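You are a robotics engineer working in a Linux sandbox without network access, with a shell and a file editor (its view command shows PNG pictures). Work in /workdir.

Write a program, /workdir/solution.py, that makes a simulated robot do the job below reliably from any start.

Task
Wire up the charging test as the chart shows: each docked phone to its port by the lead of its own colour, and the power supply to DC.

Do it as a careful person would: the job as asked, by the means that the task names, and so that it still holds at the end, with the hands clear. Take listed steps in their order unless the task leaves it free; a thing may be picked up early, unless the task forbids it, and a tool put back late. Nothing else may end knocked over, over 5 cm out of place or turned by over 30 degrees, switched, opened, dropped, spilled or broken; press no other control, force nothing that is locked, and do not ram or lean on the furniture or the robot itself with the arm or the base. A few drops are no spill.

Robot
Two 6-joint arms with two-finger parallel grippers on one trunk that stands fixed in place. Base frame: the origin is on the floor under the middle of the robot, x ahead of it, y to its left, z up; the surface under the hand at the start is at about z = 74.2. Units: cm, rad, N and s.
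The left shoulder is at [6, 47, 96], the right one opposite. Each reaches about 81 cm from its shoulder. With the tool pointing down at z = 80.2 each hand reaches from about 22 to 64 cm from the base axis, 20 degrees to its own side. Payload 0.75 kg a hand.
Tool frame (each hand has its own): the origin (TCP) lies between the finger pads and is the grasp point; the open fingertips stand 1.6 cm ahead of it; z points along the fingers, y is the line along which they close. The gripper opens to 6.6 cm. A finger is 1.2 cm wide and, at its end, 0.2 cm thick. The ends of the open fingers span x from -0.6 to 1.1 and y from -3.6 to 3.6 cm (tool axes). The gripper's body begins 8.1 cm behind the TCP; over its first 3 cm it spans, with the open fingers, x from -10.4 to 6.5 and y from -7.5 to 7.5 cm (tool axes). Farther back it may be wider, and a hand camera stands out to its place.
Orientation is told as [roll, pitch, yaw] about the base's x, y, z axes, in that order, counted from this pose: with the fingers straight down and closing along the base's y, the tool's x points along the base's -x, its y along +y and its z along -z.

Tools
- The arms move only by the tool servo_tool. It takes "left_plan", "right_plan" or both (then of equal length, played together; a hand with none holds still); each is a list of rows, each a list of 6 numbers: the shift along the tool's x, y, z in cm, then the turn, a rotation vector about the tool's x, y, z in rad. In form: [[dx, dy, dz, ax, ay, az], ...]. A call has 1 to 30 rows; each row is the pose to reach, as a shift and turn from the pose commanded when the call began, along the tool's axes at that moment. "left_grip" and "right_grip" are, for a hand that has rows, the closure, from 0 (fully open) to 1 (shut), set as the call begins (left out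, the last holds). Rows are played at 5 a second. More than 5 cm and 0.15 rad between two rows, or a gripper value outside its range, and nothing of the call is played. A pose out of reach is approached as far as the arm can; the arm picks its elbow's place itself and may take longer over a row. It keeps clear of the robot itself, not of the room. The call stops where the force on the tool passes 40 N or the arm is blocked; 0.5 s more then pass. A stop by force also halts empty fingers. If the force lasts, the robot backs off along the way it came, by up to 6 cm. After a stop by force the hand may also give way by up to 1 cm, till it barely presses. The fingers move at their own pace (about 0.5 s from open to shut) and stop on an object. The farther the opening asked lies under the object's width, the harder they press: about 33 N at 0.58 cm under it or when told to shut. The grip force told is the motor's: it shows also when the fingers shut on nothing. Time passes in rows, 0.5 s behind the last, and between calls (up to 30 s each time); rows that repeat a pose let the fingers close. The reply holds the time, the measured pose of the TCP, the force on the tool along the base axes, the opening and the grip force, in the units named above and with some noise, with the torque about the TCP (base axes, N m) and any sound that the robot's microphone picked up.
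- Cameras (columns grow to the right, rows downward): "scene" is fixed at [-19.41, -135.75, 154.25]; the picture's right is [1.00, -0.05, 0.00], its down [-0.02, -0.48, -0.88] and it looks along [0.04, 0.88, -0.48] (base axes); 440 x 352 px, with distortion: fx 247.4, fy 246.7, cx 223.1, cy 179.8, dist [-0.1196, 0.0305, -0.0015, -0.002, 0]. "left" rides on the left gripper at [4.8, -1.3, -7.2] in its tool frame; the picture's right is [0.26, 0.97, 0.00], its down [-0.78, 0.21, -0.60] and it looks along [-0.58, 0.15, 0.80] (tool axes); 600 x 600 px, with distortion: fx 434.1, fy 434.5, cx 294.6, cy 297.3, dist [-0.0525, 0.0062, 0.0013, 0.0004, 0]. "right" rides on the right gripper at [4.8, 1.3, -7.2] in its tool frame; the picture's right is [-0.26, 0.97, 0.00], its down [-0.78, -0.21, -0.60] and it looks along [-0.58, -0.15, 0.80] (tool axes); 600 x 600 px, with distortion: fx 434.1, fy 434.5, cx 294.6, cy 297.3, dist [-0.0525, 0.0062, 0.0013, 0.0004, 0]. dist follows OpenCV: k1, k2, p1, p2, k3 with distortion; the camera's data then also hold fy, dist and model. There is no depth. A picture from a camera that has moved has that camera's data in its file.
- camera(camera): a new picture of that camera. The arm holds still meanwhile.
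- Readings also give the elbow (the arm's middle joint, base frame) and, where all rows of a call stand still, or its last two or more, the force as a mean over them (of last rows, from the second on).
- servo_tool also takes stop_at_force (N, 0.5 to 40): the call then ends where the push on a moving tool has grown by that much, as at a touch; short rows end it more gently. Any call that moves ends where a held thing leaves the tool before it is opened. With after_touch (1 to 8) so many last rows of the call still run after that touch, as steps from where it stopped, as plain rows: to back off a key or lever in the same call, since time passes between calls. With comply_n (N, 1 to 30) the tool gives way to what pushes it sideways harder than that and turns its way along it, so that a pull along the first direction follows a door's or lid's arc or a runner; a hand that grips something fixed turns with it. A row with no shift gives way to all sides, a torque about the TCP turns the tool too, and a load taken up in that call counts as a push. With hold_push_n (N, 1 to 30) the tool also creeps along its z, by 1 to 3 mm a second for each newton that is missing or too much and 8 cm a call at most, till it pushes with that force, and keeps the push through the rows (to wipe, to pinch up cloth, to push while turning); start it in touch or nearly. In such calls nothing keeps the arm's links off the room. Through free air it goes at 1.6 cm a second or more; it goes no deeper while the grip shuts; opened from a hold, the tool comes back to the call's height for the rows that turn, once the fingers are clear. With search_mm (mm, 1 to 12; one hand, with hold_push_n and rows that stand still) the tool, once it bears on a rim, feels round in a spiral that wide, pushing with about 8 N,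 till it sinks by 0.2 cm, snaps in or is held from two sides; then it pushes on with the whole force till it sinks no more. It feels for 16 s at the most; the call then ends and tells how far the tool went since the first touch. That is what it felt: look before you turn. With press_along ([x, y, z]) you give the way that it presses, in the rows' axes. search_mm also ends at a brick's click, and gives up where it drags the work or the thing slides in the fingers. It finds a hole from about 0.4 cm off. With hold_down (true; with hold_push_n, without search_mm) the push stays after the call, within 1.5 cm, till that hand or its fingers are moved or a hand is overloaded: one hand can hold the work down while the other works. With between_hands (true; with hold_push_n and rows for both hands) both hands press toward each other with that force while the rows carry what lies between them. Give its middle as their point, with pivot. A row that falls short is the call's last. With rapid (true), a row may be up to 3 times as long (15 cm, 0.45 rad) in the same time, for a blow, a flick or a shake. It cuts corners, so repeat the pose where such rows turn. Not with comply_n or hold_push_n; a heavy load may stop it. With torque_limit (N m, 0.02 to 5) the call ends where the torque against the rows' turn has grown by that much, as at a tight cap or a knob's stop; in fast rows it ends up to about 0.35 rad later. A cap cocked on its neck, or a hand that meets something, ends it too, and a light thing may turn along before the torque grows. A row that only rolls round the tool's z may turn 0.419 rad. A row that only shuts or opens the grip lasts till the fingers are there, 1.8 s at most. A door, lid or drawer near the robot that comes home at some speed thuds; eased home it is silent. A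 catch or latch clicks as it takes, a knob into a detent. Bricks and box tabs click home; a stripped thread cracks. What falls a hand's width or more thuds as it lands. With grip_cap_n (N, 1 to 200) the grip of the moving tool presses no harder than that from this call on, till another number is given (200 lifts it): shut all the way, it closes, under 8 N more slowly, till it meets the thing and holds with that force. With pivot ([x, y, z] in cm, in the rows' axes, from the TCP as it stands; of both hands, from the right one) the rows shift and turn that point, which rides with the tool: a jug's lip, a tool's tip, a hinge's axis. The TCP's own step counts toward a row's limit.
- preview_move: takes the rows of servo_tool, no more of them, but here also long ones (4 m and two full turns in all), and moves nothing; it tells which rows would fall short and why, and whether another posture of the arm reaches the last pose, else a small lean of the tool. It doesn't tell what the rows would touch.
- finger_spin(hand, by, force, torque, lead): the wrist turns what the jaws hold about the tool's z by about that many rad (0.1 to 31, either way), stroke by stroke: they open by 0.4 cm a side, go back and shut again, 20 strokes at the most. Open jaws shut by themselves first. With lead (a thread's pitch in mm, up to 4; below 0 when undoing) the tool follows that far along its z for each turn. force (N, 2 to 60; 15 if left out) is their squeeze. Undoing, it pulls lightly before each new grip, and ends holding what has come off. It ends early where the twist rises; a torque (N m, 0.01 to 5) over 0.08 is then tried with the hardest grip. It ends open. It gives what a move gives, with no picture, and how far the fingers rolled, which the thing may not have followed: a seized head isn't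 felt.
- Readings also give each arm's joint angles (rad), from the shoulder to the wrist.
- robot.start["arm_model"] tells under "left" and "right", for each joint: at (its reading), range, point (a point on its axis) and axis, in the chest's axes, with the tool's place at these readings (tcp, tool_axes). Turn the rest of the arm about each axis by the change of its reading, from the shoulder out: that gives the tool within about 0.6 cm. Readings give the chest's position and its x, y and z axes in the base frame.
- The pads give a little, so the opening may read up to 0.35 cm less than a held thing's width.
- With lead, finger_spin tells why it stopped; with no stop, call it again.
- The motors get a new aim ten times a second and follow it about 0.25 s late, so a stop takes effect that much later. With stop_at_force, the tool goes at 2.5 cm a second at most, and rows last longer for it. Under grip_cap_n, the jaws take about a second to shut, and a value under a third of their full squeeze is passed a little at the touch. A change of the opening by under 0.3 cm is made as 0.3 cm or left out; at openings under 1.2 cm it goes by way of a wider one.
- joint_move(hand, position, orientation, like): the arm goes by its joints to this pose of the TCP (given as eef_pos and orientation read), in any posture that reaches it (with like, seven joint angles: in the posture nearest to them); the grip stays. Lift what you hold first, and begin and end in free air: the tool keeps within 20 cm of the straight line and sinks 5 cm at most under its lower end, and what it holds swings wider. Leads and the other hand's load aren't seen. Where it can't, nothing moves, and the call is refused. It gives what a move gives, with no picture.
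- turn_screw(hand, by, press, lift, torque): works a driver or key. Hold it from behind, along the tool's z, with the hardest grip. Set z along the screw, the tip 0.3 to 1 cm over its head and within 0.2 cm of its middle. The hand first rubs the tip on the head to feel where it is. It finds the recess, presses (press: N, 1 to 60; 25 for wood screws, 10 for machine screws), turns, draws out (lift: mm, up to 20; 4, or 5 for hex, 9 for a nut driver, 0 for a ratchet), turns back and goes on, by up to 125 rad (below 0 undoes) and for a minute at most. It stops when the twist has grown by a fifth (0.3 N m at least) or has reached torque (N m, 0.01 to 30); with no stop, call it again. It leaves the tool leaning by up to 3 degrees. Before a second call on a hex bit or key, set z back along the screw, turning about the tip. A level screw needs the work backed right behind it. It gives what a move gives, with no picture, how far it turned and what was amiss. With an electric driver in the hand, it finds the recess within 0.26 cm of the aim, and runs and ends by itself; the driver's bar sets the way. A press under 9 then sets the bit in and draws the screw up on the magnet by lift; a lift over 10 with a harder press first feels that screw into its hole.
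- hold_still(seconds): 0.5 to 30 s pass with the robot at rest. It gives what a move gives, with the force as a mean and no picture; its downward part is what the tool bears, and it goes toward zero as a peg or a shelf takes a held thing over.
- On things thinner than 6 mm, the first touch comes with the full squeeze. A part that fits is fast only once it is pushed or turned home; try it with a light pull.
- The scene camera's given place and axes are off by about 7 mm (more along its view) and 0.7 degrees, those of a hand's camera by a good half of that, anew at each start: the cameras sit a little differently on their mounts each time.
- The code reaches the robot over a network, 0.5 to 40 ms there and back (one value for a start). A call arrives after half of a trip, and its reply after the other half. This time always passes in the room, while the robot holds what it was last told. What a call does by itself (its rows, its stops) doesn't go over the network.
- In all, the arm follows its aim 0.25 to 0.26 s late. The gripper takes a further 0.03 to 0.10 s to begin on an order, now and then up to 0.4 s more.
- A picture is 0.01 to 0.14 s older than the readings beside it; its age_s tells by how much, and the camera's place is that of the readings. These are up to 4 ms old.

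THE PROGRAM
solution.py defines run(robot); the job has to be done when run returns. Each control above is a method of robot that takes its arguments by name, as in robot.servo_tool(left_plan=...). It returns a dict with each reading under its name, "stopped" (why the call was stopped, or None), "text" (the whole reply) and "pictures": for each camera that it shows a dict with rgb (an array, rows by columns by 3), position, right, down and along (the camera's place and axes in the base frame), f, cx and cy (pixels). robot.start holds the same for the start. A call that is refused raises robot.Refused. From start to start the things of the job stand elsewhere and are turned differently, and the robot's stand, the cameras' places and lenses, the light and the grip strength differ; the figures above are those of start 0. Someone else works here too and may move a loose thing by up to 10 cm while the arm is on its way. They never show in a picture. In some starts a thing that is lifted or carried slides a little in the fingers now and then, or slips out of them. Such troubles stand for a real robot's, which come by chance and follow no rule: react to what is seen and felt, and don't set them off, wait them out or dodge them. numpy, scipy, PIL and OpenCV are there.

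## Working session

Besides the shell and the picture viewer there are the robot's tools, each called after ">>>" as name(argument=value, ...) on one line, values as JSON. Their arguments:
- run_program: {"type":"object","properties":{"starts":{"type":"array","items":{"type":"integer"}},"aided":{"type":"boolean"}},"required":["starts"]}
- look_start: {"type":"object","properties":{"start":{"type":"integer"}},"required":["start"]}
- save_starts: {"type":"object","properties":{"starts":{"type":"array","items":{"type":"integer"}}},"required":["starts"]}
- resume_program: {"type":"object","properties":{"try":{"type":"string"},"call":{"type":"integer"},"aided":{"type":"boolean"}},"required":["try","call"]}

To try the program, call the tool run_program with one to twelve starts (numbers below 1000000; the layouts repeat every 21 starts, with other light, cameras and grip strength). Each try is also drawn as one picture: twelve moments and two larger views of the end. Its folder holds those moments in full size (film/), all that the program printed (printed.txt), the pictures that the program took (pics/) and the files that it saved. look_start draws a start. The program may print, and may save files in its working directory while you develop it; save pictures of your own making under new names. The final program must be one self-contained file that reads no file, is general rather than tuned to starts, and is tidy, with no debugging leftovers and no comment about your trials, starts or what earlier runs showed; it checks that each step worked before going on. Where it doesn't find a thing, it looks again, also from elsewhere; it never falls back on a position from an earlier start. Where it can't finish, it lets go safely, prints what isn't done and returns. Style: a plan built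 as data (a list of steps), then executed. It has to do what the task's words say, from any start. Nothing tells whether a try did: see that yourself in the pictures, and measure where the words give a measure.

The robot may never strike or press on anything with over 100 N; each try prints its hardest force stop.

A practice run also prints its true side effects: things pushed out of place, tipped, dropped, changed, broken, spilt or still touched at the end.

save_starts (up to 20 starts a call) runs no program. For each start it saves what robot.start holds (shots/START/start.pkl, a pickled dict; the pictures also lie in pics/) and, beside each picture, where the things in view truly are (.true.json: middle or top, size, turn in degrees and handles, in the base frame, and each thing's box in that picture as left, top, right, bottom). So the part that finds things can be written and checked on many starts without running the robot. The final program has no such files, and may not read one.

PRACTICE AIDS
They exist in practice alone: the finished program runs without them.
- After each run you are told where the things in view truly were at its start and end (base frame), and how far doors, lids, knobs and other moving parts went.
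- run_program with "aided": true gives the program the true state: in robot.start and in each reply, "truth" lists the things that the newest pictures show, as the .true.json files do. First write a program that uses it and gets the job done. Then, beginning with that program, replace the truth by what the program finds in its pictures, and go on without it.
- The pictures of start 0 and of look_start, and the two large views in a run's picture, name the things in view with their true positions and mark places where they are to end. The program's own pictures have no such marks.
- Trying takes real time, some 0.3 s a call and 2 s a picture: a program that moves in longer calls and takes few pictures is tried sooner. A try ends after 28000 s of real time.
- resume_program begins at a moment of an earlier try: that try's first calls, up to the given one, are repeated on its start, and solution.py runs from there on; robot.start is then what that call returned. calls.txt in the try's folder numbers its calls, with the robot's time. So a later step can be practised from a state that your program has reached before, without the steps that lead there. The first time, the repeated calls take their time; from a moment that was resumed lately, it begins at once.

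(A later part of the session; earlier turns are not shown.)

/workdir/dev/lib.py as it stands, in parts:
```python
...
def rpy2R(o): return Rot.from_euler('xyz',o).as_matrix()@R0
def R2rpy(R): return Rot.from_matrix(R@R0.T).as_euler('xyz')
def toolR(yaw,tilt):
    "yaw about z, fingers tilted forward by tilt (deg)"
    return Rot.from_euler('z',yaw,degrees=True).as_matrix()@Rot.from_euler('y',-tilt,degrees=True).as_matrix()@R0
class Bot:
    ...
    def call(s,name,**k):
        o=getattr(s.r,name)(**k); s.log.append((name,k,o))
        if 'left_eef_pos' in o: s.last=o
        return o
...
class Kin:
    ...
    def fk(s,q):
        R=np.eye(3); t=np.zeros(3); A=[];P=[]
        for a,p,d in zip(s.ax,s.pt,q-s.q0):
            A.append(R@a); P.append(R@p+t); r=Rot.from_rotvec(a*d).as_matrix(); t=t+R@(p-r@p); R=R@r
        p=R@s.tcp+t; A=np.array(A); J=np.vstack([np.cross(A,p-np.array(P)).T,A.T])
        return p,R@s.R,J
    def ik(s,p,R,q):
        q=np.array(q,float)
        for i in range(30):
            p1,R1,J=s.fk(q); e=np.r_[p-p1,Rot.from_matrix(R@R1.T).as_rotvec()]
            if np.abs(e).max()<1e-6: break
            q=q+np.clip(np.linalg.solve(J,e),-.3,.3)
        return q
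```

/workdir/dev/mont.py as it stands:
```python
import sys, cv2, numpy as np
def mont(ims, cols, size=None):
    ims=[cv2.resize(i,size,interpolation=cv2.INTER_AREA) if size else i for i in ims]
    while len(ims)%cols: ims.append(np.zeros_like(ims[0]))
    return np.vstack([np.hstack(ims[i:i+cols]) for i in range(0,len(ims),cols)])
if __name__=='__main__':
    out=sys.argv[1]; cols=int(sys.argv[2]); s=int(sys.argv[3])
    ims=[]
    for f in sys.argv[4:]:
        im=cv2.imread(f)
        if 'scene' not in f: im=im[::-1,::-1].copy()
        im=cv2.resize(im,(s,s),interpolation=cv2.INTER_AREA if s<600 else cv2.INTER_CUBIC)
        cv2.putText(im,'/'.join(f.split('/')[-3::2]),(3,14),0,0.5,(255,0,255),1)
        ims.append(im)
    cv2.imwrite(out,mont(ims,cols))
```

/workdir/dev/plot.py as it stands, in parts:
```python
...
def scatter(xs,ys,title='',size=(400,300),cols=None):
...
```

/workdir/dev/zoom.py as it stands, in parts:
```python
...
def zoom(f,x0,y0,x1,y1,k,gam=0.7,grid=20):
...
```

View /workdir/dev/z.png

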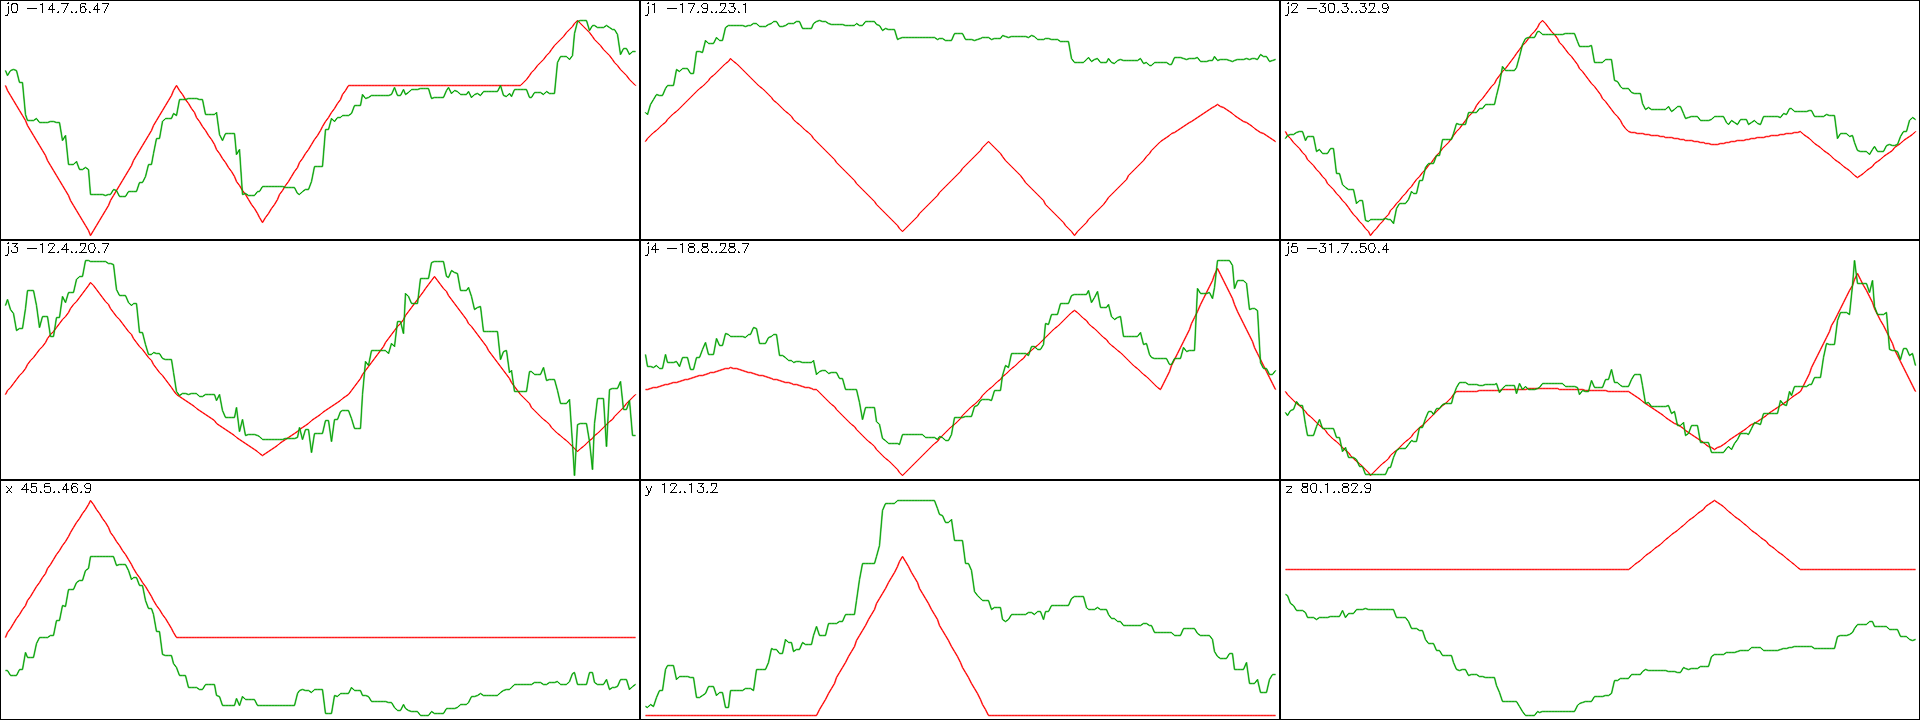

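```bash
cd /workdir; cat > solution.py <<'E'
import sys, os, json
sys.path.insert(0,'/workdir/dev')
from lib import *
def run(robot):
    b=Bot(robot); rng=np.random.default_rng(1); rec=[]; cmd={}
    def goto(h,p,R,grip=None,hold=1,tag=''):
        p0,Rm=cmd[h]; d=Rm.T@(p-p0); w=Rot.from_matrix(Rm.T@R).as_rotvec()
        n=int(max(1,np.ceil(np.linalg.norm(d)/3),np.ceil(np.linalg.norm(w)/.1)))
        rows=[list(map(float,np.r_[d,w]*(i+1)/n)) for i in range(n)]; rows+=[rows[-1]]*hold
        k={h+'_plan':rows}
        if grip is not None: k[h+'_grip']=grip
        o=b.call('servo_tool',**k); cmd[h]=(p,R); rec.append((h,p,R,o,tag))
        if o['stopped'] or 'reach' in o['text']: print(o['stopped'])
        return o
    def cam(h): rec.append((h,*cmd[h],b.cam(h),'cam'))
    for h,P in(('left',[49,13]),('right',[47,-22]),('left',[47,0.5])):
        R=toolR(-7,30); K=Kin(robot.start['arm_model'][h]); p=np.array(P+[82.])
        o=b.call('joint_move',hand=h,position=list(p),orientation=list(R2rpy(R))); cmd[h]=(p,R)
        goto(h,p,R,grip=.8); cam(h)
        for z in np.arange(78,73,-.2):
            p=np.array(P+[z]); o=goto(h,p,R,hold=4,tag='press')
            if o[h+'_ft_force'][2]>14: break
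        cam(h)
        q0=K.ik(p,R,np.array(o[h+'_joint angles'])[K.k])
        for i in range(30):
            p,R1,_=K.fk(q0+rng.uniform(-1,1,6)*[.02,.006,.01,.025,.012,.02])
            o=goto(h,p,R1,hold=6,tag='press')
            if o['stopped']: break
            if i%6==0: cam(h)
        goto(h,np.array(P+[82.]),R); goto(h,np.array([30,(35 if h=='left' else -35),100.]),R)
    pickle.dump((robot.start,rec),open('rec.pkl','wb'))
E
cat > dev/an3.py <<'E'
import sys; sys.path.insert(0,'dev')
from lib import *; from plot import *
np.set_printoptions(precision=1,suppress=True,linewidth=200)
st,rec=pickle.load(open(sys.argv[1]+'/rec.pkl','rb'))
D=[];last=None
for h,p,R,o,tag in rec:
    if tag!='press' or o['stopped']: continue
    if h!=last: D.append([]); last=h
    K=Kin(st['arm_model'][h])
    qr=np.array(o[h+'_joint angles'])[K.k]; pm=np.array(o[h+'_eef_pos']); Rm=rpy2R(o[h+'_orientation'])
    q=K.ik(pm,Rm,qr); qc=K.ik(p,R,qr); J=K.fk(q)[2]
    tau=J[:3].T@np.array(o[h+'_ft_force'])/100+J[3:].T@o[h+'_moment']
    D[-1].append(np.r_[qc-q,tau])
D=[np.array(d) for d in D]
for d in D: print([np.round([-1/np.polyfit(d[:,6+j],d[:,j],1)[0],-np.polyfit(d[:,j],d[:,6+j],1)[0],1e3*np.polyfit(d[:,6+j],d[:,j],1)[1]]) for j in range(6)])
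cv2.imwrite('dev/z.png',np.hstack([scatter([d[:,j] for d in D],[d[:,6+j] for d in D],f'j{j} tau vs qc-q',(330,260)) for j in range(6)]))
E
```

```text
(no output)
```

>>> run_program(starts=[0])

```text
start 0: the program ran to its end; ended at 251 s after 158 calls; force stops 0; side effects: none; picture: runs/010_start0/film.png
truly, at the start (base frame, cm): red lead middle [38.0, -4.5, 74.4]; red slim plug middle [49.9, -3.6, 74.6], turned -108.0 degrees; red wide plug middle [47.2, -12.2, 74.6], turned -108.0 degrees; green lead middle [35.2, 26.4, 74.4]; green slim plug middle [46.9, 28.8, 74.6], turned -100.0 degrees; green wide plug middle [45.4, 20.0, 74.6], turned -100.0 degrees; yellow lead middle [31.2, 4.6, 74.3]; yellow slim plug middle [43.2, 5.4, 74.6], turned -109.0 degrees; yellow wide plug middle [40.0, -3.4, 74.7], turned -107.0 degrees; blue lead middle [28.0, -13.7, 74.3]; blue slim plug middle [38.3, -7.6, 74.6], turned -83.0 degrees; blue wide plug middle [39.5, -16.7, 74.6], turned -82.0 degrees; black lead middle [35.1, -27.1, 74.4]; black round plug middle [46.5, -30.9, 74.7], turned -131.0 degrees; black round plug middle [40.7, -37.7, 74.7], turned -131.0 degrees; docked phone middle [58.7, -21.9, 77.6], turned -97.0 degrees
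truly, at the end (base frame, cm): red lead middle [38.0, -4.5, 74.4]; red slim plug middle [49.9, -3.6, 74.6], turned -108.0 degrees; green lead middle [35.2, 26.4, 74.4]; yellow slim plug middle [43.2, 5.4, 74.6], turned -109.0 degrees; black lead middle [35.1, -27.1, 74.4]; black round plug middle [46.5, -30.9, 74.7], turned -131.0 degrees; black round plug middle [40.7, -37.7, 74.7], turned -131.0 degrees; short parts rest middle [49.6, 43.7, 74.8], turned -97.0 degrees; docked phone middle [57.6, -30.8, 77.6], turned -97.0 degrees; docked phone middle [58.7, -21.9, 77.6], turned -97.0 degrees; freshly glued phone middle [40.8, -67.5, 76.1], turned -97.0 degrees; docked phone middle [63.4, 15.8, 77.6], turned -97.0 degrees
```

```bash
cd /workdir; python3 dev/an3.py runs/010_start0 | sed 's/array//g; s/  */ /g'
```

```text
[([90., 69., -1.]), ([424., 345., -6.]), ([351., 156., -5.]), ([47., 16., -6.]), ([132., 86., -3.]), ([24., 4., 5.])]
[([84., 69., -2.]), ([403., 333., -6.]), ([441., 197., -5.]), ([50., 17., -6.]), ([106., 83., 0.]), ([13., 3., 6.])]
[([104., 77., -3.]), ([618., 412., -6.]), ([352., 243., -6.]), ([58., 43., -3.]), ([200., 119., -3.]), ([12., 5., -0.])]
```

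View /workdir/dev/z.png

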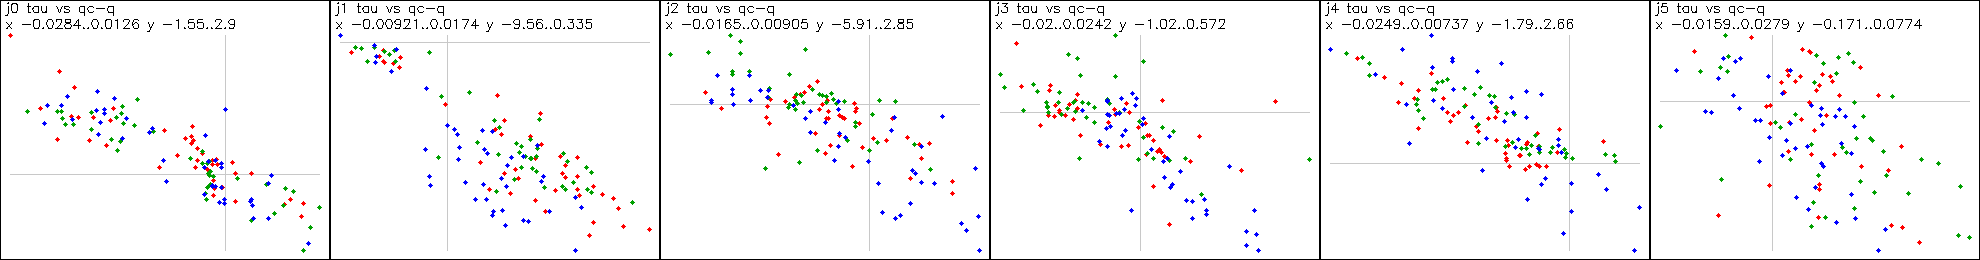

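```bash
cd /workdir; cat > dev/vis.py <<'E'
import numpy as np, cv2
from scipy.spatial.transform import Rotation as Rot

def unit(v):
    v=np.asarray(v,float); return v/(np.linalg.norm(v,axis=-1,keepdims=True)+1e-12)
def frame(p=(0,0,0),r=(0,0,0)):
    T=np.eye(4); r=np.asarray(r,float)
    T[:3,:3]=r if r.ndim==2 else cv2.Rodrigues(r)[0]; T[:3,3]=p; return T
def inv(T): return frame(-T[:3,:3].T@T[:3,3],T[:3,:3].T)
def apply(T,P): return np.asarray(P,float)@T[:3,:3].T+T[:3,3]
def twist(T): return np.r_[T[:3,3],Rot.from_matrix(T[:3,:3]).as_rotvec()]
def untwist(x): return frame(x[:3],x[3:])

class View:
    def __init__(s,pic):
        h,w=pic['rgb'].shape[:2]
        K=np.array([[pic['f'],0,pic['cx']],[0,pic.get('fy',pic['f']),pic['cy']],[0,0,1.]])
        mx,my=cv2.initUndistortRectifyMap(K,np.asarray(pic.get('dist',np.zeros(5)),float),None,K,(w,h),cv2.CV_32FC1)
        s.rgb=np.ascontiguousarray(cv2.remap(np.ascontiguousarray(pic['rgb']),mx,my,cv2.INTER_CUBIC,borderMode=cv2.BORDER_REPLICATE)[::-1,::-1])
        s.f=K[[0,1],[0,1]]; s.c=np.array([w-1-pic['cx'],h-1-pic['cy']]); s.size=np.array([w,h])
        axes=np.array([-np.asarray(pic['right']),-np.asarray(pic['down']),pic['along']]).T
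        s.told=frame(pic['position'],Rot.from_matrix(axes).as_matrix())
        s.light=np.log(s.rgb.astype(np.float32).mean(2)+20); s._m={}
    def pixels(s,P): return P[...,:2]/np.maximum(P[...,2:],1e-3)*s.f+s.c
    def rays(s,uv):
        uv=np.asarray(uv,float); return np.concatenate([(uv-s.c)/s.f,np.ones(uv.shape[:-1]+(1,))],-1)
    def maps(s,blur):
        if blur not in s._m:
            g=cv2.GaussianBlur(s.light,(0,0),blur)
            gx=cv2.Sobel(g,-1,1,0,scale=blur/8); gy=cv2.Sobel(g,-1,0,1,scale=blur/8)
            k=blur**2/4
            s._m[blur]=np.dstack([gx,gy,cv2.Sobel(g,-1,2,0,scale=k),cv2.Sobel(g,-1,1,1,scale=k),cv2.Sobel(g,-1,0,2,scale=k)])
        return s._m[blur]

def sample(img,uv):
    u=uv[...,0].astype(np.float32); v=uv[...,1].astype(np.float32)
    if img.ndim==3 and img.shape[2]>4: return np.dstack([sample(np.ascontiguousarray(img[...,:2]),uv),sample(np.ascontiguousarray(img[...,2:]),uv)])
    return cv2.remap(img,u,v,cv2.INTER_LINEAR)
STEP,RIDGE,GROOVE,ANY=0,1,2,3
class Edges:
    def __init__(s,items):
        "items: (a, b, bright side, kind, n samples, tag)"
        P=[];T=[];S=[];K=[];G=[]
        for i,(a,b,side,kind,n,tag) in enumerate(items):
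            a,b=np.array(a,float),np.array(b,float); t=(np.arange(n)+.5)/n
            P.append(a+t[:,None]*(b-a)); T+=[unit(b-a)]*n; S+=[side]*n; K+=[kind]*n; G+=[tag]*n
        s.P=np.vstack(P); s.T=np.array(T); s.S=np.array(S,float); s.kind=np.array(K); s.tag=np.array(G)

def layout(view,E,M):
    "M: model->camera"
    P=apply(M,E.P); uv=view.pixels(P)
    t=view.pixels(P+.01*E.T@M[:3,:3].T)-uv; ln=np.linalg.norm(t,axis=1); t=unit(t); n=np.c_[-t[:,1],t[:,0]]
    side=view.pixels(P+.01*E.S@M[:3,:3].T)-uv
    n*=np.where((n*side).sum(1)<0,-1,1)[:,None]
    ok=(P[:,2]>2)&((uv>4)&(uv<view.size-5)).all(1)&(ln*P[:,2]/view.f[0]>.002)
    return P,uv,n,ok
def response(m,n,kind):
    nx,ny=n[:,0,None],n[:,1,None]
    step=m[...,0]*nx+m[...,1]*ny; cross=np.abs(m[...,1]*nx-m[...,0]*ny)
    ridge=-(m[...,2]*nx*nx+2*m[...,3]*nx*ny+m[...,4]*ny*ny)
    k=kind[:,None]
    return np.select([k==STEP,k==ANY,k==RIDGE],[step-.7*cross,np.abs(step)-.7*cross,ridge],-ridge)
def jac(view,P,n):
    "change of the offset along n for a twist of the points in the camera frame"
    g=np.c_[n*view.f/P[:,2:],-(n*view.f*P[:,:2]).sum(1)/P[:,2]**2]
    return np.c_[g,np.cross(P,g)]
def peaks(view,uv,n,kind,reach,blur=1.):
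    k=np.arange(-reach-1,reach+2); t=np.c_[-n[:,1],n[:,0]]; m=view.maps(blur)
    at=uv[:,None]+k[None,:,None]*n[:,None]
    r=response(sum(sample(m,at+d*t[:,None]) for d in(-1.5,0,1.5))/3,n,kind)
    a,b,c=r[:,:-2],r[:,1:-1],r[:,2:]
    top=(b>a)&(b>=c)&(b>.008)
    off=k[1:-1]+np.where(top,.5*(a-c)/np.minimum(a-2*b+c,-1e-9),0)
    return off,np.where(top,b*b/(b*b+.025**2),0)
def shift_search(view,uv,n,kind,reach):
    st=2; g=np.arange(-reach,reach+1,st); d=np.stack(np.meshgrid(g,g),-1).reshape(-1,2)
    r=response(sample(view.maps(2.),uv[:,None]+d[None]),n,kind)
    sc=(np.maximum(r,0)**2/(r*r+.04**2)).mean(0); 
    i=np.argmax(sc*(1-.25*(d*d).sum(1)/reach**2)); return d[i],sc[i]
def fit(view,E,M0,cov,visible=None,reach=0,sig=(6,4,2.5,1.5,1,1),noise=1.5,M=None):
    """cov: 6x6 of twist applied on the left of M0 (camera frame)."""
    M=M0.copy() if M is None else M; W0=np.linalg.inv(cov); H=W0
    if reach:
        P,uv,n,ok=layout(view,E,M)
        if visible is not None: ok&=visible(M,uv)
        if ok.sum()>5:
            d,_=shift_search(view,uv[ok],n[ok],E.kind[ok],reach)
            J=np.vstack([jac(view,P[ok],np.tile(e,(ok.sum(),1))) for e in np.eye(2)]); r=np.repeat(d,ok.sum())
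            M=untwist(np.linalg.solve(J.T@J/len(r)*4+W0,J.T@r/len(r)*4))@M
    out=None
    for s in sig:
        P,uv,n,ok=layout(view,E,M)
        if visible is not None: ok&=visible(M,uv)
        if ok.sum()<4: return M0,cov,None
        i=np.flatnonzero(ok); J=jac(view,P[i],n[i]); off,st=peaks(view,uv[i],n[i],E.kind[i],int(2.5*s+1))
        x=np.zeros(6); x0=twist(M@inv(M0))
        for _ in range(4):
            p=st*np.exp(-.5*((off-(J@x)[:,None])/s)**2); tot=p.sum(1)
            r=(p*off).sum(1)/(tot+1e-9); w=tot/(tot+.3)
            H=J.T@(J*w[:,None])/(noise*s)**2+W0
            x=np.linalg.solve(H,J.T@(w*r)/(noise*s)**2-W0@x0)
        M=untwist(x)@M; out=dict(i=i,w=w,uv=uv[i]+r[:,None]*n[i],n=n[i],r=r-J@x)
    return M,np.linalg.inv(H),out

def hidden(boxes,eye,P):
    d=P-eye; d=np.where(np.abs(d)<1e-9,1e-9,d)
    a=(boxes[:,None,0]+.1-eye)/d; b=(boxes[:,None,1]-.1-eye)/d
    t0=np.minimum(a,b).max(2); t1=np.maximum(a,b).min(2)
    return ((t0<t1)&(t0<1)&(t1>0)).any(0)

PAR=dict(sw=.5,sh=.23,px=-.38,pin=2.5,pout=4.48,pl=4.48,ph=3.74,pz0=0.,rx=1.24,rin=3.47,rh=4.1,rb=14.32,rbb=15.3,cx=.1,cl=9.16,cr=-9.16,ch=6.05,cz0=0.,cb=11.2,p1=7.05,p2=3.55,p3=0.05,p4=-3.45,dc=-6.95,pz=3.0,pw=.73,pph=.33,dr=.33,
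  ox=0.1,oy=-33.7,oz=3.2,orr=.32,sl=-29.36,sr=-38.02,st=11.47,sz0=0.,sb=16,dl=-30.2,drr=-37.2,dt=10.5,db=7.7,fb=3.0,bx=1.5)
X,Y,Z=np.eye(3)
def rig(p):
    globals().update(p); it=[]
    def rect(x,y0,y1,z0,z1,kind,ny,nz,tag,sg=1):
        m=.12*min(y1-y0,z1-z0)
        it.extend([((x,y0+m,z0),(x,y1-m,z0),sg*Z,kind,ny,tag),((x,y0+m,z1),(x,y1-m,z1),-sg*Z,kind,ny,tag),((x,y0,z0+m),(x,y0,z1-m),sg*Y,kind,nz,tag),((x,y1,z0+m),(x,y1,z1-m),-sg*Y,kind,nz,tag)])
    def ring(x,y,z,r,kind,tag):
        for a in np.arange(12)*np.pi/6:
            o=np.array([0,np.cos(a),np.sin(a)]); t=np.cross(X,o)*.01; c=np.array([x,y,z])+r*o; it.append((c-t,c+t,o,kind,1,tag))
    for y in(23.5,14.5,-14.5,-23.5):
        rect(0,y-sw,y+sw,3.4-sh,3.4+sh,RIDGE,5,3,'sock')
        it.append(((0,y-2.2,fb),(0,y+2.2,fb),Z,ANY,6,'phbot'))
        it.append(((rb,y-3,rh),(rb,y+3,rh),X,STEP,5,'back'))
        for s in(1,-1):
            it.append(((px,y+s*(pin+.1),pz0),(px,y+s*(pout-.1),pz0),Z,STEP,4,'postbot'))
            it.append(((px,y+s*pin,.2),(px,y+s*pin,3.5),s*Y,ANY,6,'postin'))
            it.append(((px,y+s*(pin+.1),ph),(px,y+s*(pout-.1),ph),Z,ANY,3,'posttop'))
            it.append(((rx+.3,y+s*rin,rh),(rb-.5,y+s*rin,rh),s*Y,STEP,9,'rail'))
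            if abs(y+s*4.5)==19:
                if s>0:
                    it.append(((px,y+4.5,.2),(px,y+4.5,3.5),Y,GROOVE,6,'seam')); it.append(((rx+.3,y+4.5,rh),(rb,y+4.5,rh),Y,GROOVE,6,'seam2'))
            else: it.append(((px,y+s*pl,.2),(px,y+s*pl,3.5),-s*Y,ANY,6,'postout'))
    for y in(p1,p2,p3,p4): rect(cx,y-pw,y+pw,pz-pph,pz+pph,RIDGE,6,3,'port')
    ring(cx,dc,pz,dr,RIDGE,'dc')
    it.append(((cx,cr+.3,cz0),(cx,cl-.3,cz0),-Z,STEP,20,'cbot'))
    it.append(((cx,cr+.3,ch),(cx,cl-.3,ch),Z,STEP,20,'ctop'))
    it.append(((cb,cr+.3,ch),(cb,cl-.3,ch),Z,STEP,14,'cback'))
    for y,s in((cl,1),(cr,-1)): it.append(((cx+.5,y,ch),(cb-.5,y,ch),s*Y,STEP,8,'cside'))
    ring(ox,oy,oz,orr,STEP,'out')
    rect(ox,drr,dl,db,dt,STEP,8,4,'disp',-1)
    it.append(((ox,sr+.3,sz0),(ox,sl-.3,sz0),Z,STEP,10,'sbot'))
    it.append(((ox,sr+.3,st),(ox,sl-.3,st),-Z,ANY,8,'stop'))
    for y,s in((sl,1),(sr,-1)): it.append(((ox,y,.3),(ox,y,st-.3),-s*Y,ANY,12,'sside'))
    boxes=[((cx,cr,0),(cb,cl,ch)),((ox,sr,0),(sb,sl,st))]
    for s in(1,-1):
        boxes.append(((1.3,min(s*10,s*28),0),(15.3,max(s*10,s*28),3.8)))
        for a,b in((10,12),(17,21),(26,28)): boxes.append(((px,min(s*a,s*b),0),(1.3,max(s*a,s*b),3.7)))
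    return Edges(it),np.array(boxes,float)
E
cat > dev/data.py <<'E'
import sys; sys.path.insert(0,'/workdir/dev')
from lib import *; from vis import *
RIG={0:(53.45,-6.63,-7.1),7:(49.2,1.1,0.2),15:(53.56,3.98,10.8)}
def rigT(s): x,y,a=RIG[s]; return frame((x,y,74.2),(0,0,np.radians(a)))
def calib(s):
    st,O,yaw,rec=pickle.load(open(f'/workdir/runs/007_start{s}/rec.pkl','rb')); out=[]; last=st
    for h,p,R,o in rec:
        if o['pictures']: out.append((h,o['pictures'][h],last))
        else: last=o
    return st,out
def draw(view,E,M,out=None,k=1,gam=.7):
    im=(255*(view.rgb[...,::-1]/255.)**gam).astype(np.uint8); im=cv2.resize(im,None,fx=k,fy=k,interpolation=cv2.INTER_CUBIC)
    P,uv,n,ok=layout(view,E,M)
    idx=out['i'] if out else np.flatnonzero(ok)
    for j,i in enumerate(idx):
        t=np.array([-n[i,1],n[i,0]])*1.5; a=((uv[i]-t+.5)*k-.5)*16; b=((uv[i]+t+.5)*k-.5)*16
        cv2.line(im,tuple(a.astype(int)),tuple(b.astype(int)),(0,255,0) if out and out['w'][j]>.4 else (255,0,255),1,cv2.LINE_AA,4)
    return im
E
cat > dev/t1.py <<'E'
from data import *
from mont import mont
E,boxes=rig(PAR); ims=[]; res=[]
def open_fingers(view,h):
    m=np.zeros((600,600),np.uint8)
    for poly in ([(0,40),(185,400),(185,460),(0,465)],[(465,0),(405,325),(435,385),(600,265),(600,0)]):
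        p=np.array(poly); 
        if h=='left': p[:,0]=606-p[:,0]
        cv2.fillPoly(m,[p],1)
    return m
for s in (0,7,15):
    st,pics=calib(s); corr={'left':np.eye(4),'right':np.eye(4)}
    for h,pic,o in pics:
        v=View(pic); fm=open_fingers(v,h)
        vis=lambda M,uv:~hidden(boxes,inv(M)[:3,3],E.P)&(fm[np.clip(uv[:,1].astype(int),0,599),np.clip(uv[:,0].astype(int),0,599)]==0)
        M0=inv(inv(rigT(s))@v.told); best=None
        for roll in (-.06,-.03,0,.03,.06):
            Mi=frame(r=(0,0,roll))@M0
            M,C,out=fit(v,E,M0,np.diag([.7]*3+[.06]*3)**2,vis,reach=50,M=Mi)
            if out and (best is None or out['w'].sum()>best[2]['w'].sum()): best=M,C,out
        M,C,out=best; res.append((s,h,pic,o,M,out))
        D=rigT(s)@inv(M); print(s,h,len(out['i']),np.round((out['w']>.4).mean(),2),np.round(D[:3,3]-v.told[:3,3],2),np.round(np.degrees(twist(D@inv(v.told))[3:]),1)) if len(res)%4==0 else 0
        ims.append(draw(v,E,M,out))
pickle.dump(res,open('/workdir/dev/res1.pkl','wb'))
cv2.imwrite('/workdir/dev/z.png',mont([ims[i] for i in (42,45,59,63,66,80)],3))
E
cd dev; time python3 t1.py | sed 's/  */ /g'
```

```text
Traceback (most recent call last):
  File "/workdir/dev/t1.py", line 21, in <module>
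    M,C,out=best; res.append((s,h,pic,o,M,out))
    ^^^^^^^
TypeError: cannot unpack non-iterable NoneType object

real	0m1.426s
user	0m1.127s
sys	0m0.217s
```

View /workdir/dev/z.png

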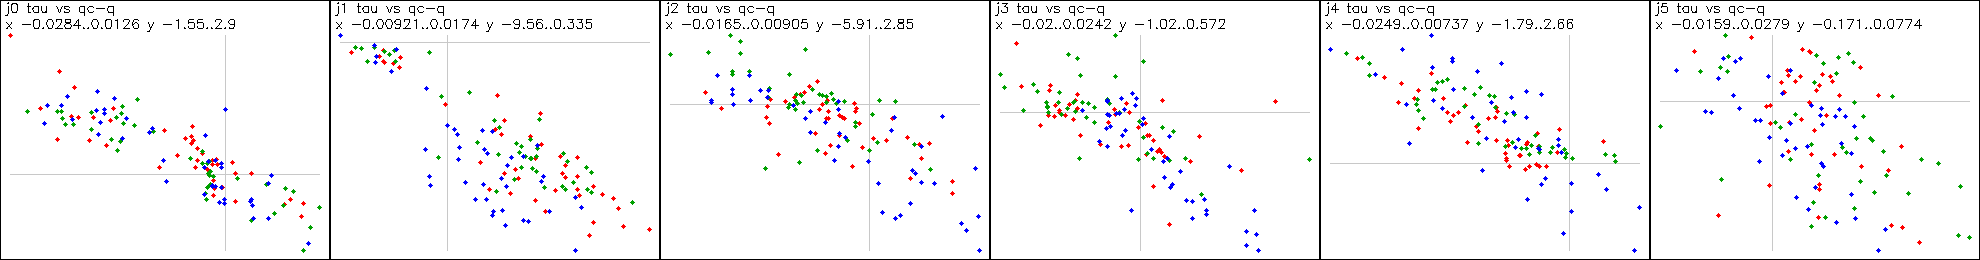

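```bash
cd /workdir/dev; sed -i 's/^        M,C,out=best; res/        if best is None: continue\n        M,C,out=best; res/' t1.py; time python3 t1.py | sed 's/  */ /g'
```

```text
0 left 9 1.0 [ 0.04 0.22 -0.06] [0.4 1.3 3.8]
0 left 70 0.93 [ 0.44 0.1 -0.37] [-0.2 1. 4. ]
0 left 179 0.92 [ 0.14 0.12 -0.01] [0.1 1.7 3. ]
0 left 109 0.9 [ 0.46 0.21 -0.32] [-0.4 1.2 3.7]
0 right 169 0.87 [-0.03 -0.28 -0.05] [ 0.5 -1.1 0.9]
0 right 96 0.81 [-0.28 -0.14 0.02] [-0.1 -0.2 0.9]
0 right 154 0.92 [-0.25 -0.09 -0.25] [-0.5 -0.4 1. ]
0 right 91 0.88 [-0.31 -0.12 -0.14] [-0.3 -0.7 1. ]
0 right 98 1.0 [-0.22 -0.24 -0.16] [-0.2 -0.7 1.6]
7 left 115 0.82 [0.09 0.13 0.34] [-0.5 2. 1.5]
7 left 64 0.89 [0.49 0.23 0.15] [1.4 0.6 3.3]
7 left 137 0.7 [0.36 0.24 0.33] [0.8 1.9 1.9]
7 left 106 0.36 [-0.15 0.16 0.56] [-1.6 1. -1.3]
7 left 120 0.71 [ 0.92 -0.87 -0.3 ] [0.3 0.3 0.8]
7 left 102 0.69 [ 0.36 -0.37 -0.4 ] [-0.4 -0.4 -1.9]
7 right 78 0.13 [ 0.31 -0.05 0.15] [ 0.2 0.5 -0.1]
7 right 179 0.53 [ 0.2 -0.68 -0.96] [ 1.4 -4.4 2.9]
7 right 102 0.34 [-0. 0.18 0.14] [ 0.8 -1.8 3.3]
7 right 180 0.51 [-0.65 -1.11 -0.68] [-1.7 -4.5 3.4]
7 right 78 0.4 [-0. 0.06 -1.24] [-1.2 -5.7 0.1]
15 left 123 0.98 [-0.07 -0.18 -0.08] [-0.6 0.4 -0.5]
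15 left 98 0.98 [ 0.02 -0.15 -0.07] [-0.7 0. -0.6]
15 left 119 0.87 [ 0.02 -0.12 -0.09] [-0.5 0.2 -0.6]
15 left 195 0.97 [-0.37 0.36 -0.1 ] [-1.2 -0.5 -1.1]
15 left 93 0.92 [ 0.05 -0.12 -0.34] [-0.3 -0.3 -0.4]
15 right 149 0.88 [-1.21 -0.06 0.59] [-1.9 0.5 0.8]
15 right 73 0.9 [-1.01 0.09 0.07] [-1.1 1.1 1.3]
15 right 156 0.96 [-0.31 0.19 -0.57] [-0.8 0.1 2. ]
15 right 95 0.88 [-0.37 0.17 -0.51] [-1.1 0.1 1.9]
15 right 90 0.94 [-0.4 0.22 -0.84] [-1.3 -0.6 1.6]
real	1m10.481s
user	1m7.330s
sys	0m3.826s
```

View /workdir/dev/z.png

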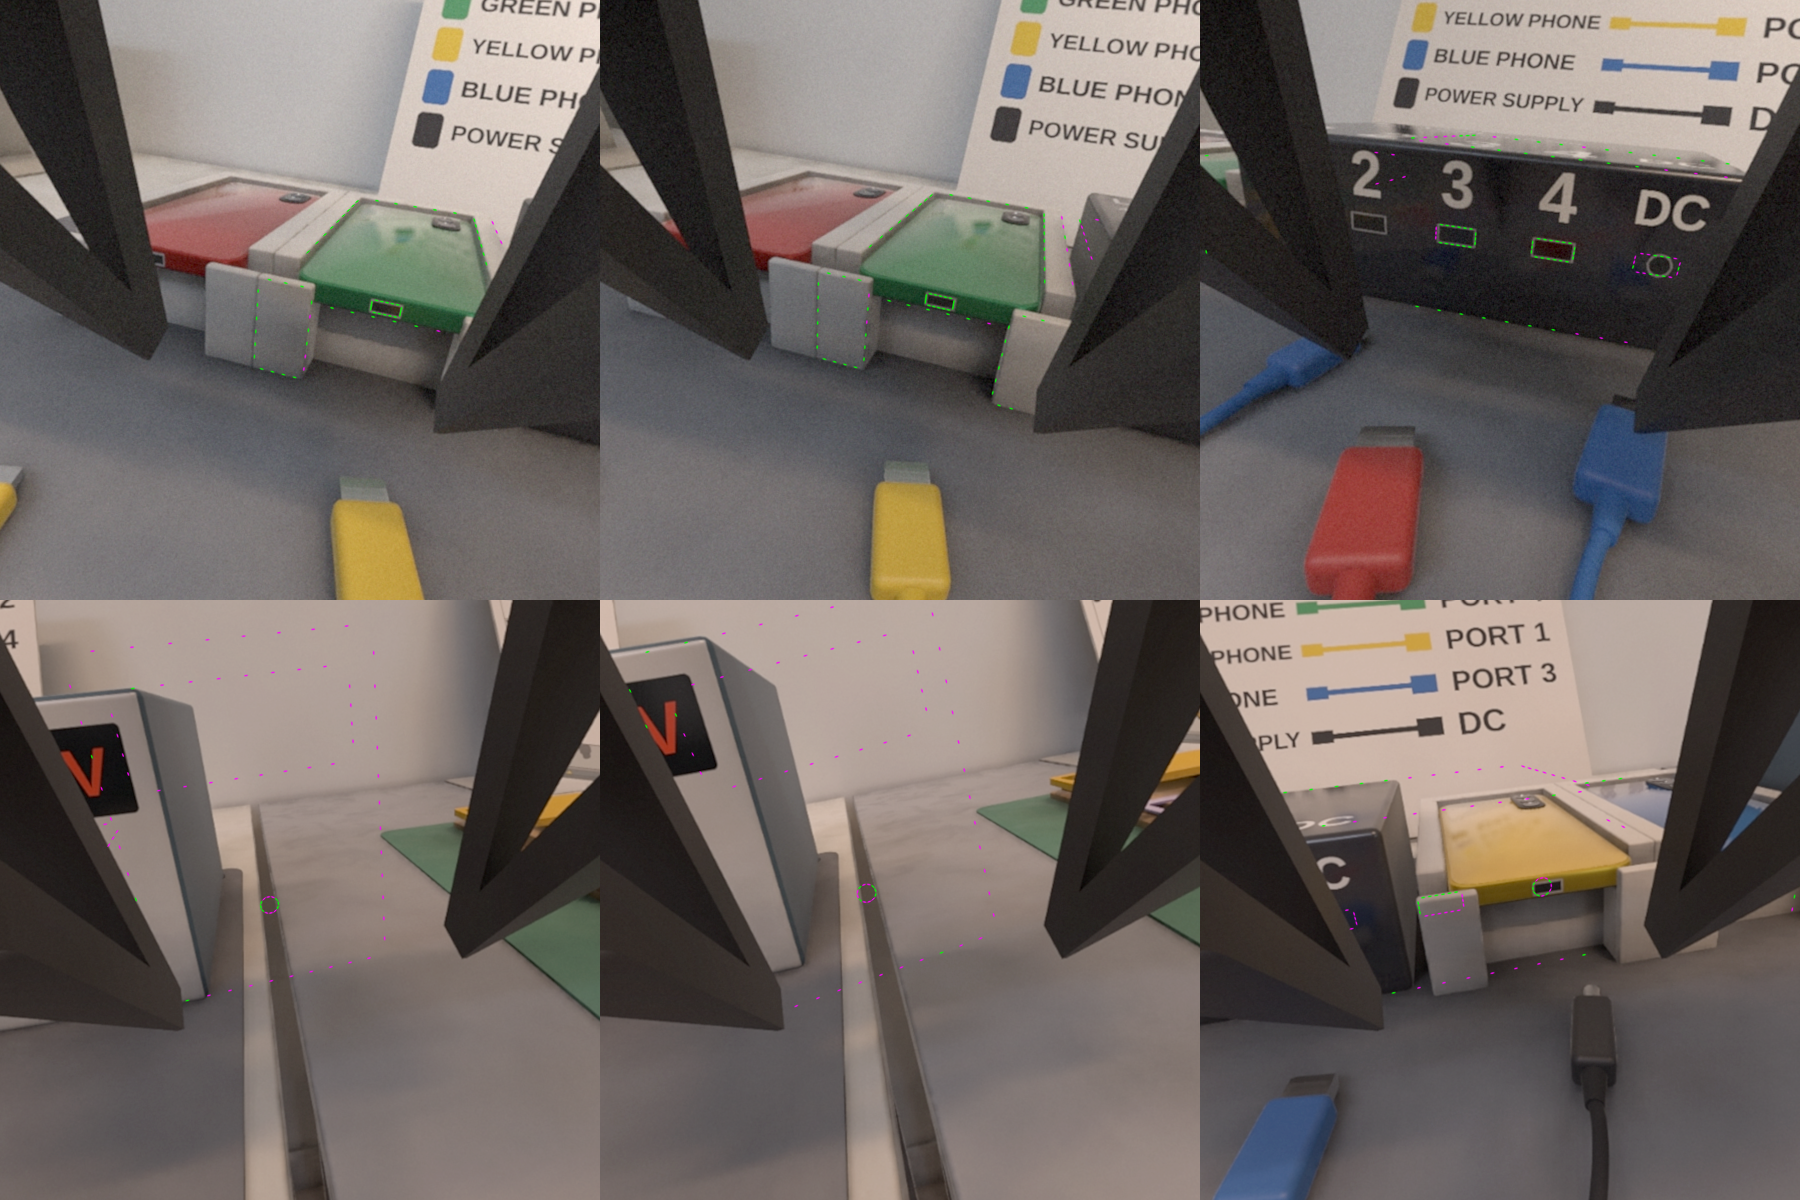

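```bash
cd /workdir/dev; sed -i 's/7:(49.2,1.1,0.2)/7:(49.15,10.1,0.4)/' data.py; python3 t1.py >/dev/null; cat > ba1.py <<'E'
from data import *
import json
res=pickle.load(open('res1.pkl','rb')); res=[r for r in res if (r[5]['w']>.4).mean()>.7 and len(r[5]['i'])>50]; print(len(res))
def open_fingers(h):
    m=np.zeros((600,600),np.uint8)
    for poly in ([(0,40),(185,400),(185,460),(0,465)],[(465,0),(405,325),(435,385),(600,265),(600,0)]):
        p=np.array(poly); 
        if h=='left': p[:,0]=606-p[:,0]
        cv2.fillPoly(m,[p],1)
    return m
V=[View(r[2]) for r in res]; Ms=[r[4] for r in res]; par=dict(PAR); names=list(par); x0=np.array([par[k] for k in names])
for it in range(5):
    E,boxes=rig(par); dP=np.array([(rig({**par,k:par[k]+1e-4})[0].P-E.P)/1e-4 for k in names])
    A=np.eye(len(names))/.5**2; b=(x0-np.array([par[k] for k in names]))/.5**2; stat={}
    for j,(v,r) in enumerate(zip(V,res)):
        fm=open_fingers(r[1]); vis=lambda M,uv:~hidden(boxes,inv(M)[:3,3],E.P)&(fm[np.clip(uv[:,1].astype(int),0,599),np.clip(uv[:,0].astype(int),0,599)]==0)
        M,C,out=fit(v,E,Ms[j],np.diag([.7]*3+[.06]*3)**2,vis,sig=(4,3,2) if it<2 else (2,1.5,1.2)); Ms[j]=M
        i=out['i']; P=apply(M,E.P[i]); J=jac(v,P,out['n']); Jp=np.einsum('nk,pnk->np',J[:,:3]@M[:3,:3],dP[:,i]); w=out['w']
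        Hcc=J.T@(J*w[:,None])+np.diag([2.]*3+[300.]*3); Hpc=Jp.T@(J*w[:,None]); S=Hpc@np.linalg.inv(Hcc)
        A+=Jp.T@(Jp*w[:,None])-S@Hpc.T; b+=Jp.T@(w*out['r'])-S@(J.T@(w*out['r']))
        for t,ww,rr in zip(E.tag[i],w,out['r']): stat.setdefault(t,[]).append((ww,rr))
    d=np.linalg.solve(A,b); par={k:par[k]+dd for k,dd in zip(names,d)}
print({k:float(round(v,3)) for k,v in par.items()})
print(' '.join(f'{t}:{len(a)},{np.mean(np.array(a)[:,0]):.2f},{np.sqrt(np.average(np.array(a)[:,1]**2,weights=np.array(a)[:,0])):.2f}' for t,a in stat.items()))
pickle.dump((par,[(r[0],r[1],r[2],r[3],M) for r,M in zip(res,Ms)]),open('res2.pkl','wb'))
E
time python3 ba1.py
```

```text
113
{'sw': 0.511, 'sh': 0.217, 'px': -0.469, 'pin': 2.506, 'pout': 4.484, 'pl': 4.497, 'ph': 3.711, 'pz0': 0.047, 'rx': 1.227, 'rin': 3.444, 'rh': 4.152, 'rb': 14.129, 'rbb': 15.3, 'cx': 0.056, 'cl': 9.088, 'cr': -9.118, 'ch': 6.167, 'cz0': 0.107, 'cb': 10.755, 'p1': 7.026, 'p2': 3.519, 'p3': 0.01, 'p4': -3.5, 'dc': -7.009, 'pz': 3.141, 'pw': 0.698, 'pph': 0.317, 'dr': 0.35, 'ox': 0.033, 'oy': -33.494, 'oz': 3.183, 'orr': 0.304, 'sl': -29.429, 'sr': -37.53, 'st': 10.932, 'sz0': 0.207, 'sb': 16.0, 'dl': -30.157, 'drr': -36.829, 'dt': 10.099, 'db': 7.49, 'fb': 3.079, 'bx': 1.5}
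sock:1472,0.75,0.28 phbot:558,0.63,0.75 back:767,0.75,0.21 postbot:765,0.73,0.22 postin:1098,0.69,0.60 posttop:544,0.72,0.42 rail:2113,0.73,0.31 postout:508,0.73,0.41 seam:273,0.70,0.30 seam2:391,0.59,0.34 cbot:446,0.75,0.39 ctop:508,0.67,0.78 cback:532,0.73,0.31 cside:428,0.47,0.73 out:145,0.76,0.44 disp:371,0.76,0.27 sbot:161,0.75,0.26 stop:102,0.75,0.38 sside:414,0.75,0.33 port:1719,0.76,0.24 dc:270,0.76,0.27
real	0m22.968s
user	0m22.629s
sys	0m0.947s
```

```bash
cd /workdir/dev; cat > an5.py <<'E'
from data import *
from scipy.optimize import least_squares
np.set_printoptions(precision=2,suppress=True,linewidth=200)
par,res=pickle.load(open('res2.pkl','rb')); E,boxes=rig(par)
for s in (0,7,15):
    st,_=calib(s); D=[]
    for ss,h,pic,o,M in res:
        if ss!=s: continue
        v=View(pic); K=Kin(st['arm_model'][h]); T=frame(o[h+'_eef_pos'],rpy2R(o[h+'_orientation']))
        q=K.ik(T[:3,3],T[:3,:3],np.array(o[h+'_joint angles'])[K.k]); mount=inv(T)@v.told
        M,C,out=fit(v,E,M,np.diag([.7]*3+[.06]*3)**2,lambda M,uv:~hidden(boxes,inv(M)[:3,3],E.P),sig=(1,1))
        P=apply(M,E.P[out['i']]); J=jac(v,P,out['n'])*np.sqrt(out['w'])[:,None]
        J=J/np.sqrt(out['w'].sum())
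        p,R,Jq=K.fk(q); c=p-R[:,2]*10; g=np.array([np.cross(Jq[3:,j],c-(p-np.cross(Jq[:3,j],Jq[3:,j])*-1))[2] for j in range(6)])
        D.append((h,K,q,mount,M,J,Jq[2]+np.cross(Jq[3:].T,-R[:,2]*10)[:,2]))
    for model in ('const','grav'):
        def r(x,show=False):
            B=rigT(s)@frame((x[0],x[1],0),(0,0,x[2])); out=[];rr=[]
            for h,K,q,mount,M,J,g in D:
                y=x[3:21] if h=='left' else x[21:39]
                p,R,_=K.fk(q+y[:6]+(y[12:18]*g/30 if model=='grav' else 0)); Mp=inv(inv(B)@frame(p,R)@mount@untwist(y[6:12]))
                t=twist(Mp@inv(M)); out.append(np.linalg.cholesky(J.T@J+1e-6*np.eye(6)).T@t); rr.append(np.r_[np.linalg.norm(out[-1]),t[:3],np.degrees(t[3:])])
            if show: print(s,model,'px/cam err rms',np.sqrt((np.array(rr)**2).mean(0)),'B',x[:3]*[1,1,57],'\n  L',x[3:9]*57,x[9:12],x[12:15]*57,x[15:21]*57,'\n  R',x[21:27]*57,x[27:30],x[30:33]*57,x[33:39]*57); print('  ',np.array(rr)[:,0].round(1)) if model=='grav' else 0
            pr=np.r_[[1,1,.02],2*([.04]*6+[.3]*3+[.007]*3+[.02]*6)]
            return np.r_[np.concatenate(out),x/pr]
        x=least_squares(r,np.zeros(39),loss='soft_l1').x; r(x,True)
E
python3 an5.py | sed 's/  */ /g'
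```

```text
0 const px/cam err rms [0.44 0.06 0.1 0.07 0.18 0.14 0.07] B [-0.17 0.32 0.3 ] 
 L [-0.87 0.13 -0.11 1.26 1.62 2.17] [ 0.05 0.26 -0.08] [ 0.15 -0.01 -0.04] [-0. 0. -0. 0. -0. 0.] 
 R [ 0.25 -0.02 0.25 0.24 -0.81 -1.15] [ 0.08 -0.07 -0.13] [ 0.62 0.04 -0.05] [0. 0. 0. 0. 0. 0.]
0 grav px/cam err rms [0.42 0.07 0.1 0.06 0.19 0.15 0.07] B [-0.15 0.28 0.29] 
 L [-0.81 0.36 -0.15 1.28 1.58 2.2 ] [ 0.04 0.21 -0.08] [ 0.17 -0.02 -0.04] [-0. 0.08 0.05 0.08 -0.09 0. ] 
 R [ 0.23 -0.44 0.49 0.13 -0.8 -1.18] [ 0.11 0.01 -0.08] [ 0.52 0.05 -0.06] [ 0. -0.15 0.16 -0.2 0.11 -0. ]
 [0.3 0.3 0.3 0.2 0.3 0.3 0.5 0.2 0.2 1. 0.5 0.3 0.5 0.4 0.2 0.4 0.3 0.2 0.4 0.2 0.5 0.3 0.5 0.3 0.5 0.4 0.4 0.5 0.5 0.2 0.7 0.7 0.3 0.4 0.5]
7 const px/cam err rms [0.52 0.1 0.13 0.09 0.23 0.21 0.1 ] B [-0.28 0.25 -0.33] 
 L [-1.18 -0.05 -0. 2.15 1.58 -0.55] [ 0.22 -0.02 -0.15] [ 0.4 -0.03 0.08] [ 0. -0. -0. -0. -0. 0.] 
 R [ 1.78 0.52 -0.5 -3.93 -0.31 0.28] [-0.32 -0.04 -0.35] [ 0.16 -0.34 0.18] [0. 0. 0. 0. 0. 0.]
7 grav px/cam err rms [0.49 0.1 0.13 0.08 0.24 0.2 0.11] B [-0.25 0.25 -0.27] 
 L [-1.13 -0.2 0.28 2.08 1.73 -0.44] [ 0.22 -0.02 -0.11] [0.3 0. 0.05] [ 0. -0.09 0.42 0.05 -0.02 -0. ] 
 R [ 1.78 -0.18 -0.07 -4.03 -0.36 0.25] [-0.33 0.05 -0.22] [ 0.06 -0.26 0.14] [ 0. -0.27 0.29 0.03 -0.39 -0. ]
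 [0.2 0.5 0.3 0.4 0.5 0.4 0.5 0.3 0.5 0.5 0.7 0.9 0.6 0.4 0.5 0.7 0.3 0.3 0.3 0.2 0.4 0.5 0.3 0.5 0.4 0.3 0.4 0.7 0.6 0.3 0.6 0.5 0.8 0.3 0.4 0.4]
15 const px/cam err rms [0.46 0.09 0.11 0.07 0.22 0.24 0.1 ] B [ 0.1 -0.06 -0.18] 
 L [ 0.13 0.06 0.01 0.03 -0.62 -0.26] [ 0.03 -0.04 0.17] [-0.12 0.07 -0.04] [-0. -0. 0. -0. 0. -0.] 
 R [ 0.13 0.23 0.17 -0.37 -0.33 -1.35] [-0.22 0.32 -0.13] [-0.2 0.13 -0.19] [0. 0. 0. 0. 0. 0.]
15 grav px/cam err rms [0.41 0.09 0.11 0.07 0.21 0.24 0.09] B [ 0.1 -0.12 -0.14] 
 L [ 0.12 0.19 -0.17 0.11 -0.74 -0.28] [ 0.08 -0.03 0.16] [-0.03 0.04 -0. ] [-0. 0.08 -0.25 0.03 0.07 0. ] 
 R [ 0.08 0.14 -0.07 -0.38 -0.35 -1.42] [-0.18 0.4 -0.09] [-0.17 0.14 -0.19] [-0. -0. -0.3 -0.15 -0.09 -0. ]
 [0.3 0.5 0.1 0.4 0.4 0.2 0.9 0.3 0.2 0.4 0.2 0.3 0.3 0.3 0.4 0.3 0.4 0.2 0.3 0.3 0.1 0.2 0.4 0.6 0.3 0.4 0.4 0.5 0.3 0.2 0.4 0.2 0.5 0.6 0.5 0.6 0.3 0.7 0.4 0.6 0.4 0.5]
```

```bash
cd /workdir/dev; cat > t2.py <<'E'
from data import *; from zoom import zoom
a=pickle.load(open('../runs/004_start0/log.pkl','rb')); b=pickle.load(open('../runs/005_start0/log.pkl','rb'))
def pics(log):
    out=[]; last=None
    for n,k,o in log:
        if 'left_width' in o: last=o
        for h,p in o['pictures'].items():
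            if h!='scene': out.append((h,p,last))
    return out
A=[x for x in pics(a) if x[0]=='right']; B=[x for x in pics(b) if x[0]=='right']
ims=[]
for h,p,o in (A[6],B[1],A[3]):
    v=View(p); print(o['right_width']); ims.append(zoom(np.ascontiguousarray(v.rgb[...,::-1]),0,0,600,480,1.1,gam=.55,grid=50))
cv2.imwrite('z.png',np.hstack(ims)); T=frame(o['right_eef_pos'],rpy2R(o['right_orientation'])); print(np.round(inv(T)@v.told,3))
E
python3 t2.py
```

```text
6.56
3.29
1.38
[[ 0.257  0.775 -0.577  4.796]
 [-0.967  0.206 -0.153  1.315]
 [-0.     0.597  0.802 -7.259]
 [ 0.     0.     0.     1.   ]]
```

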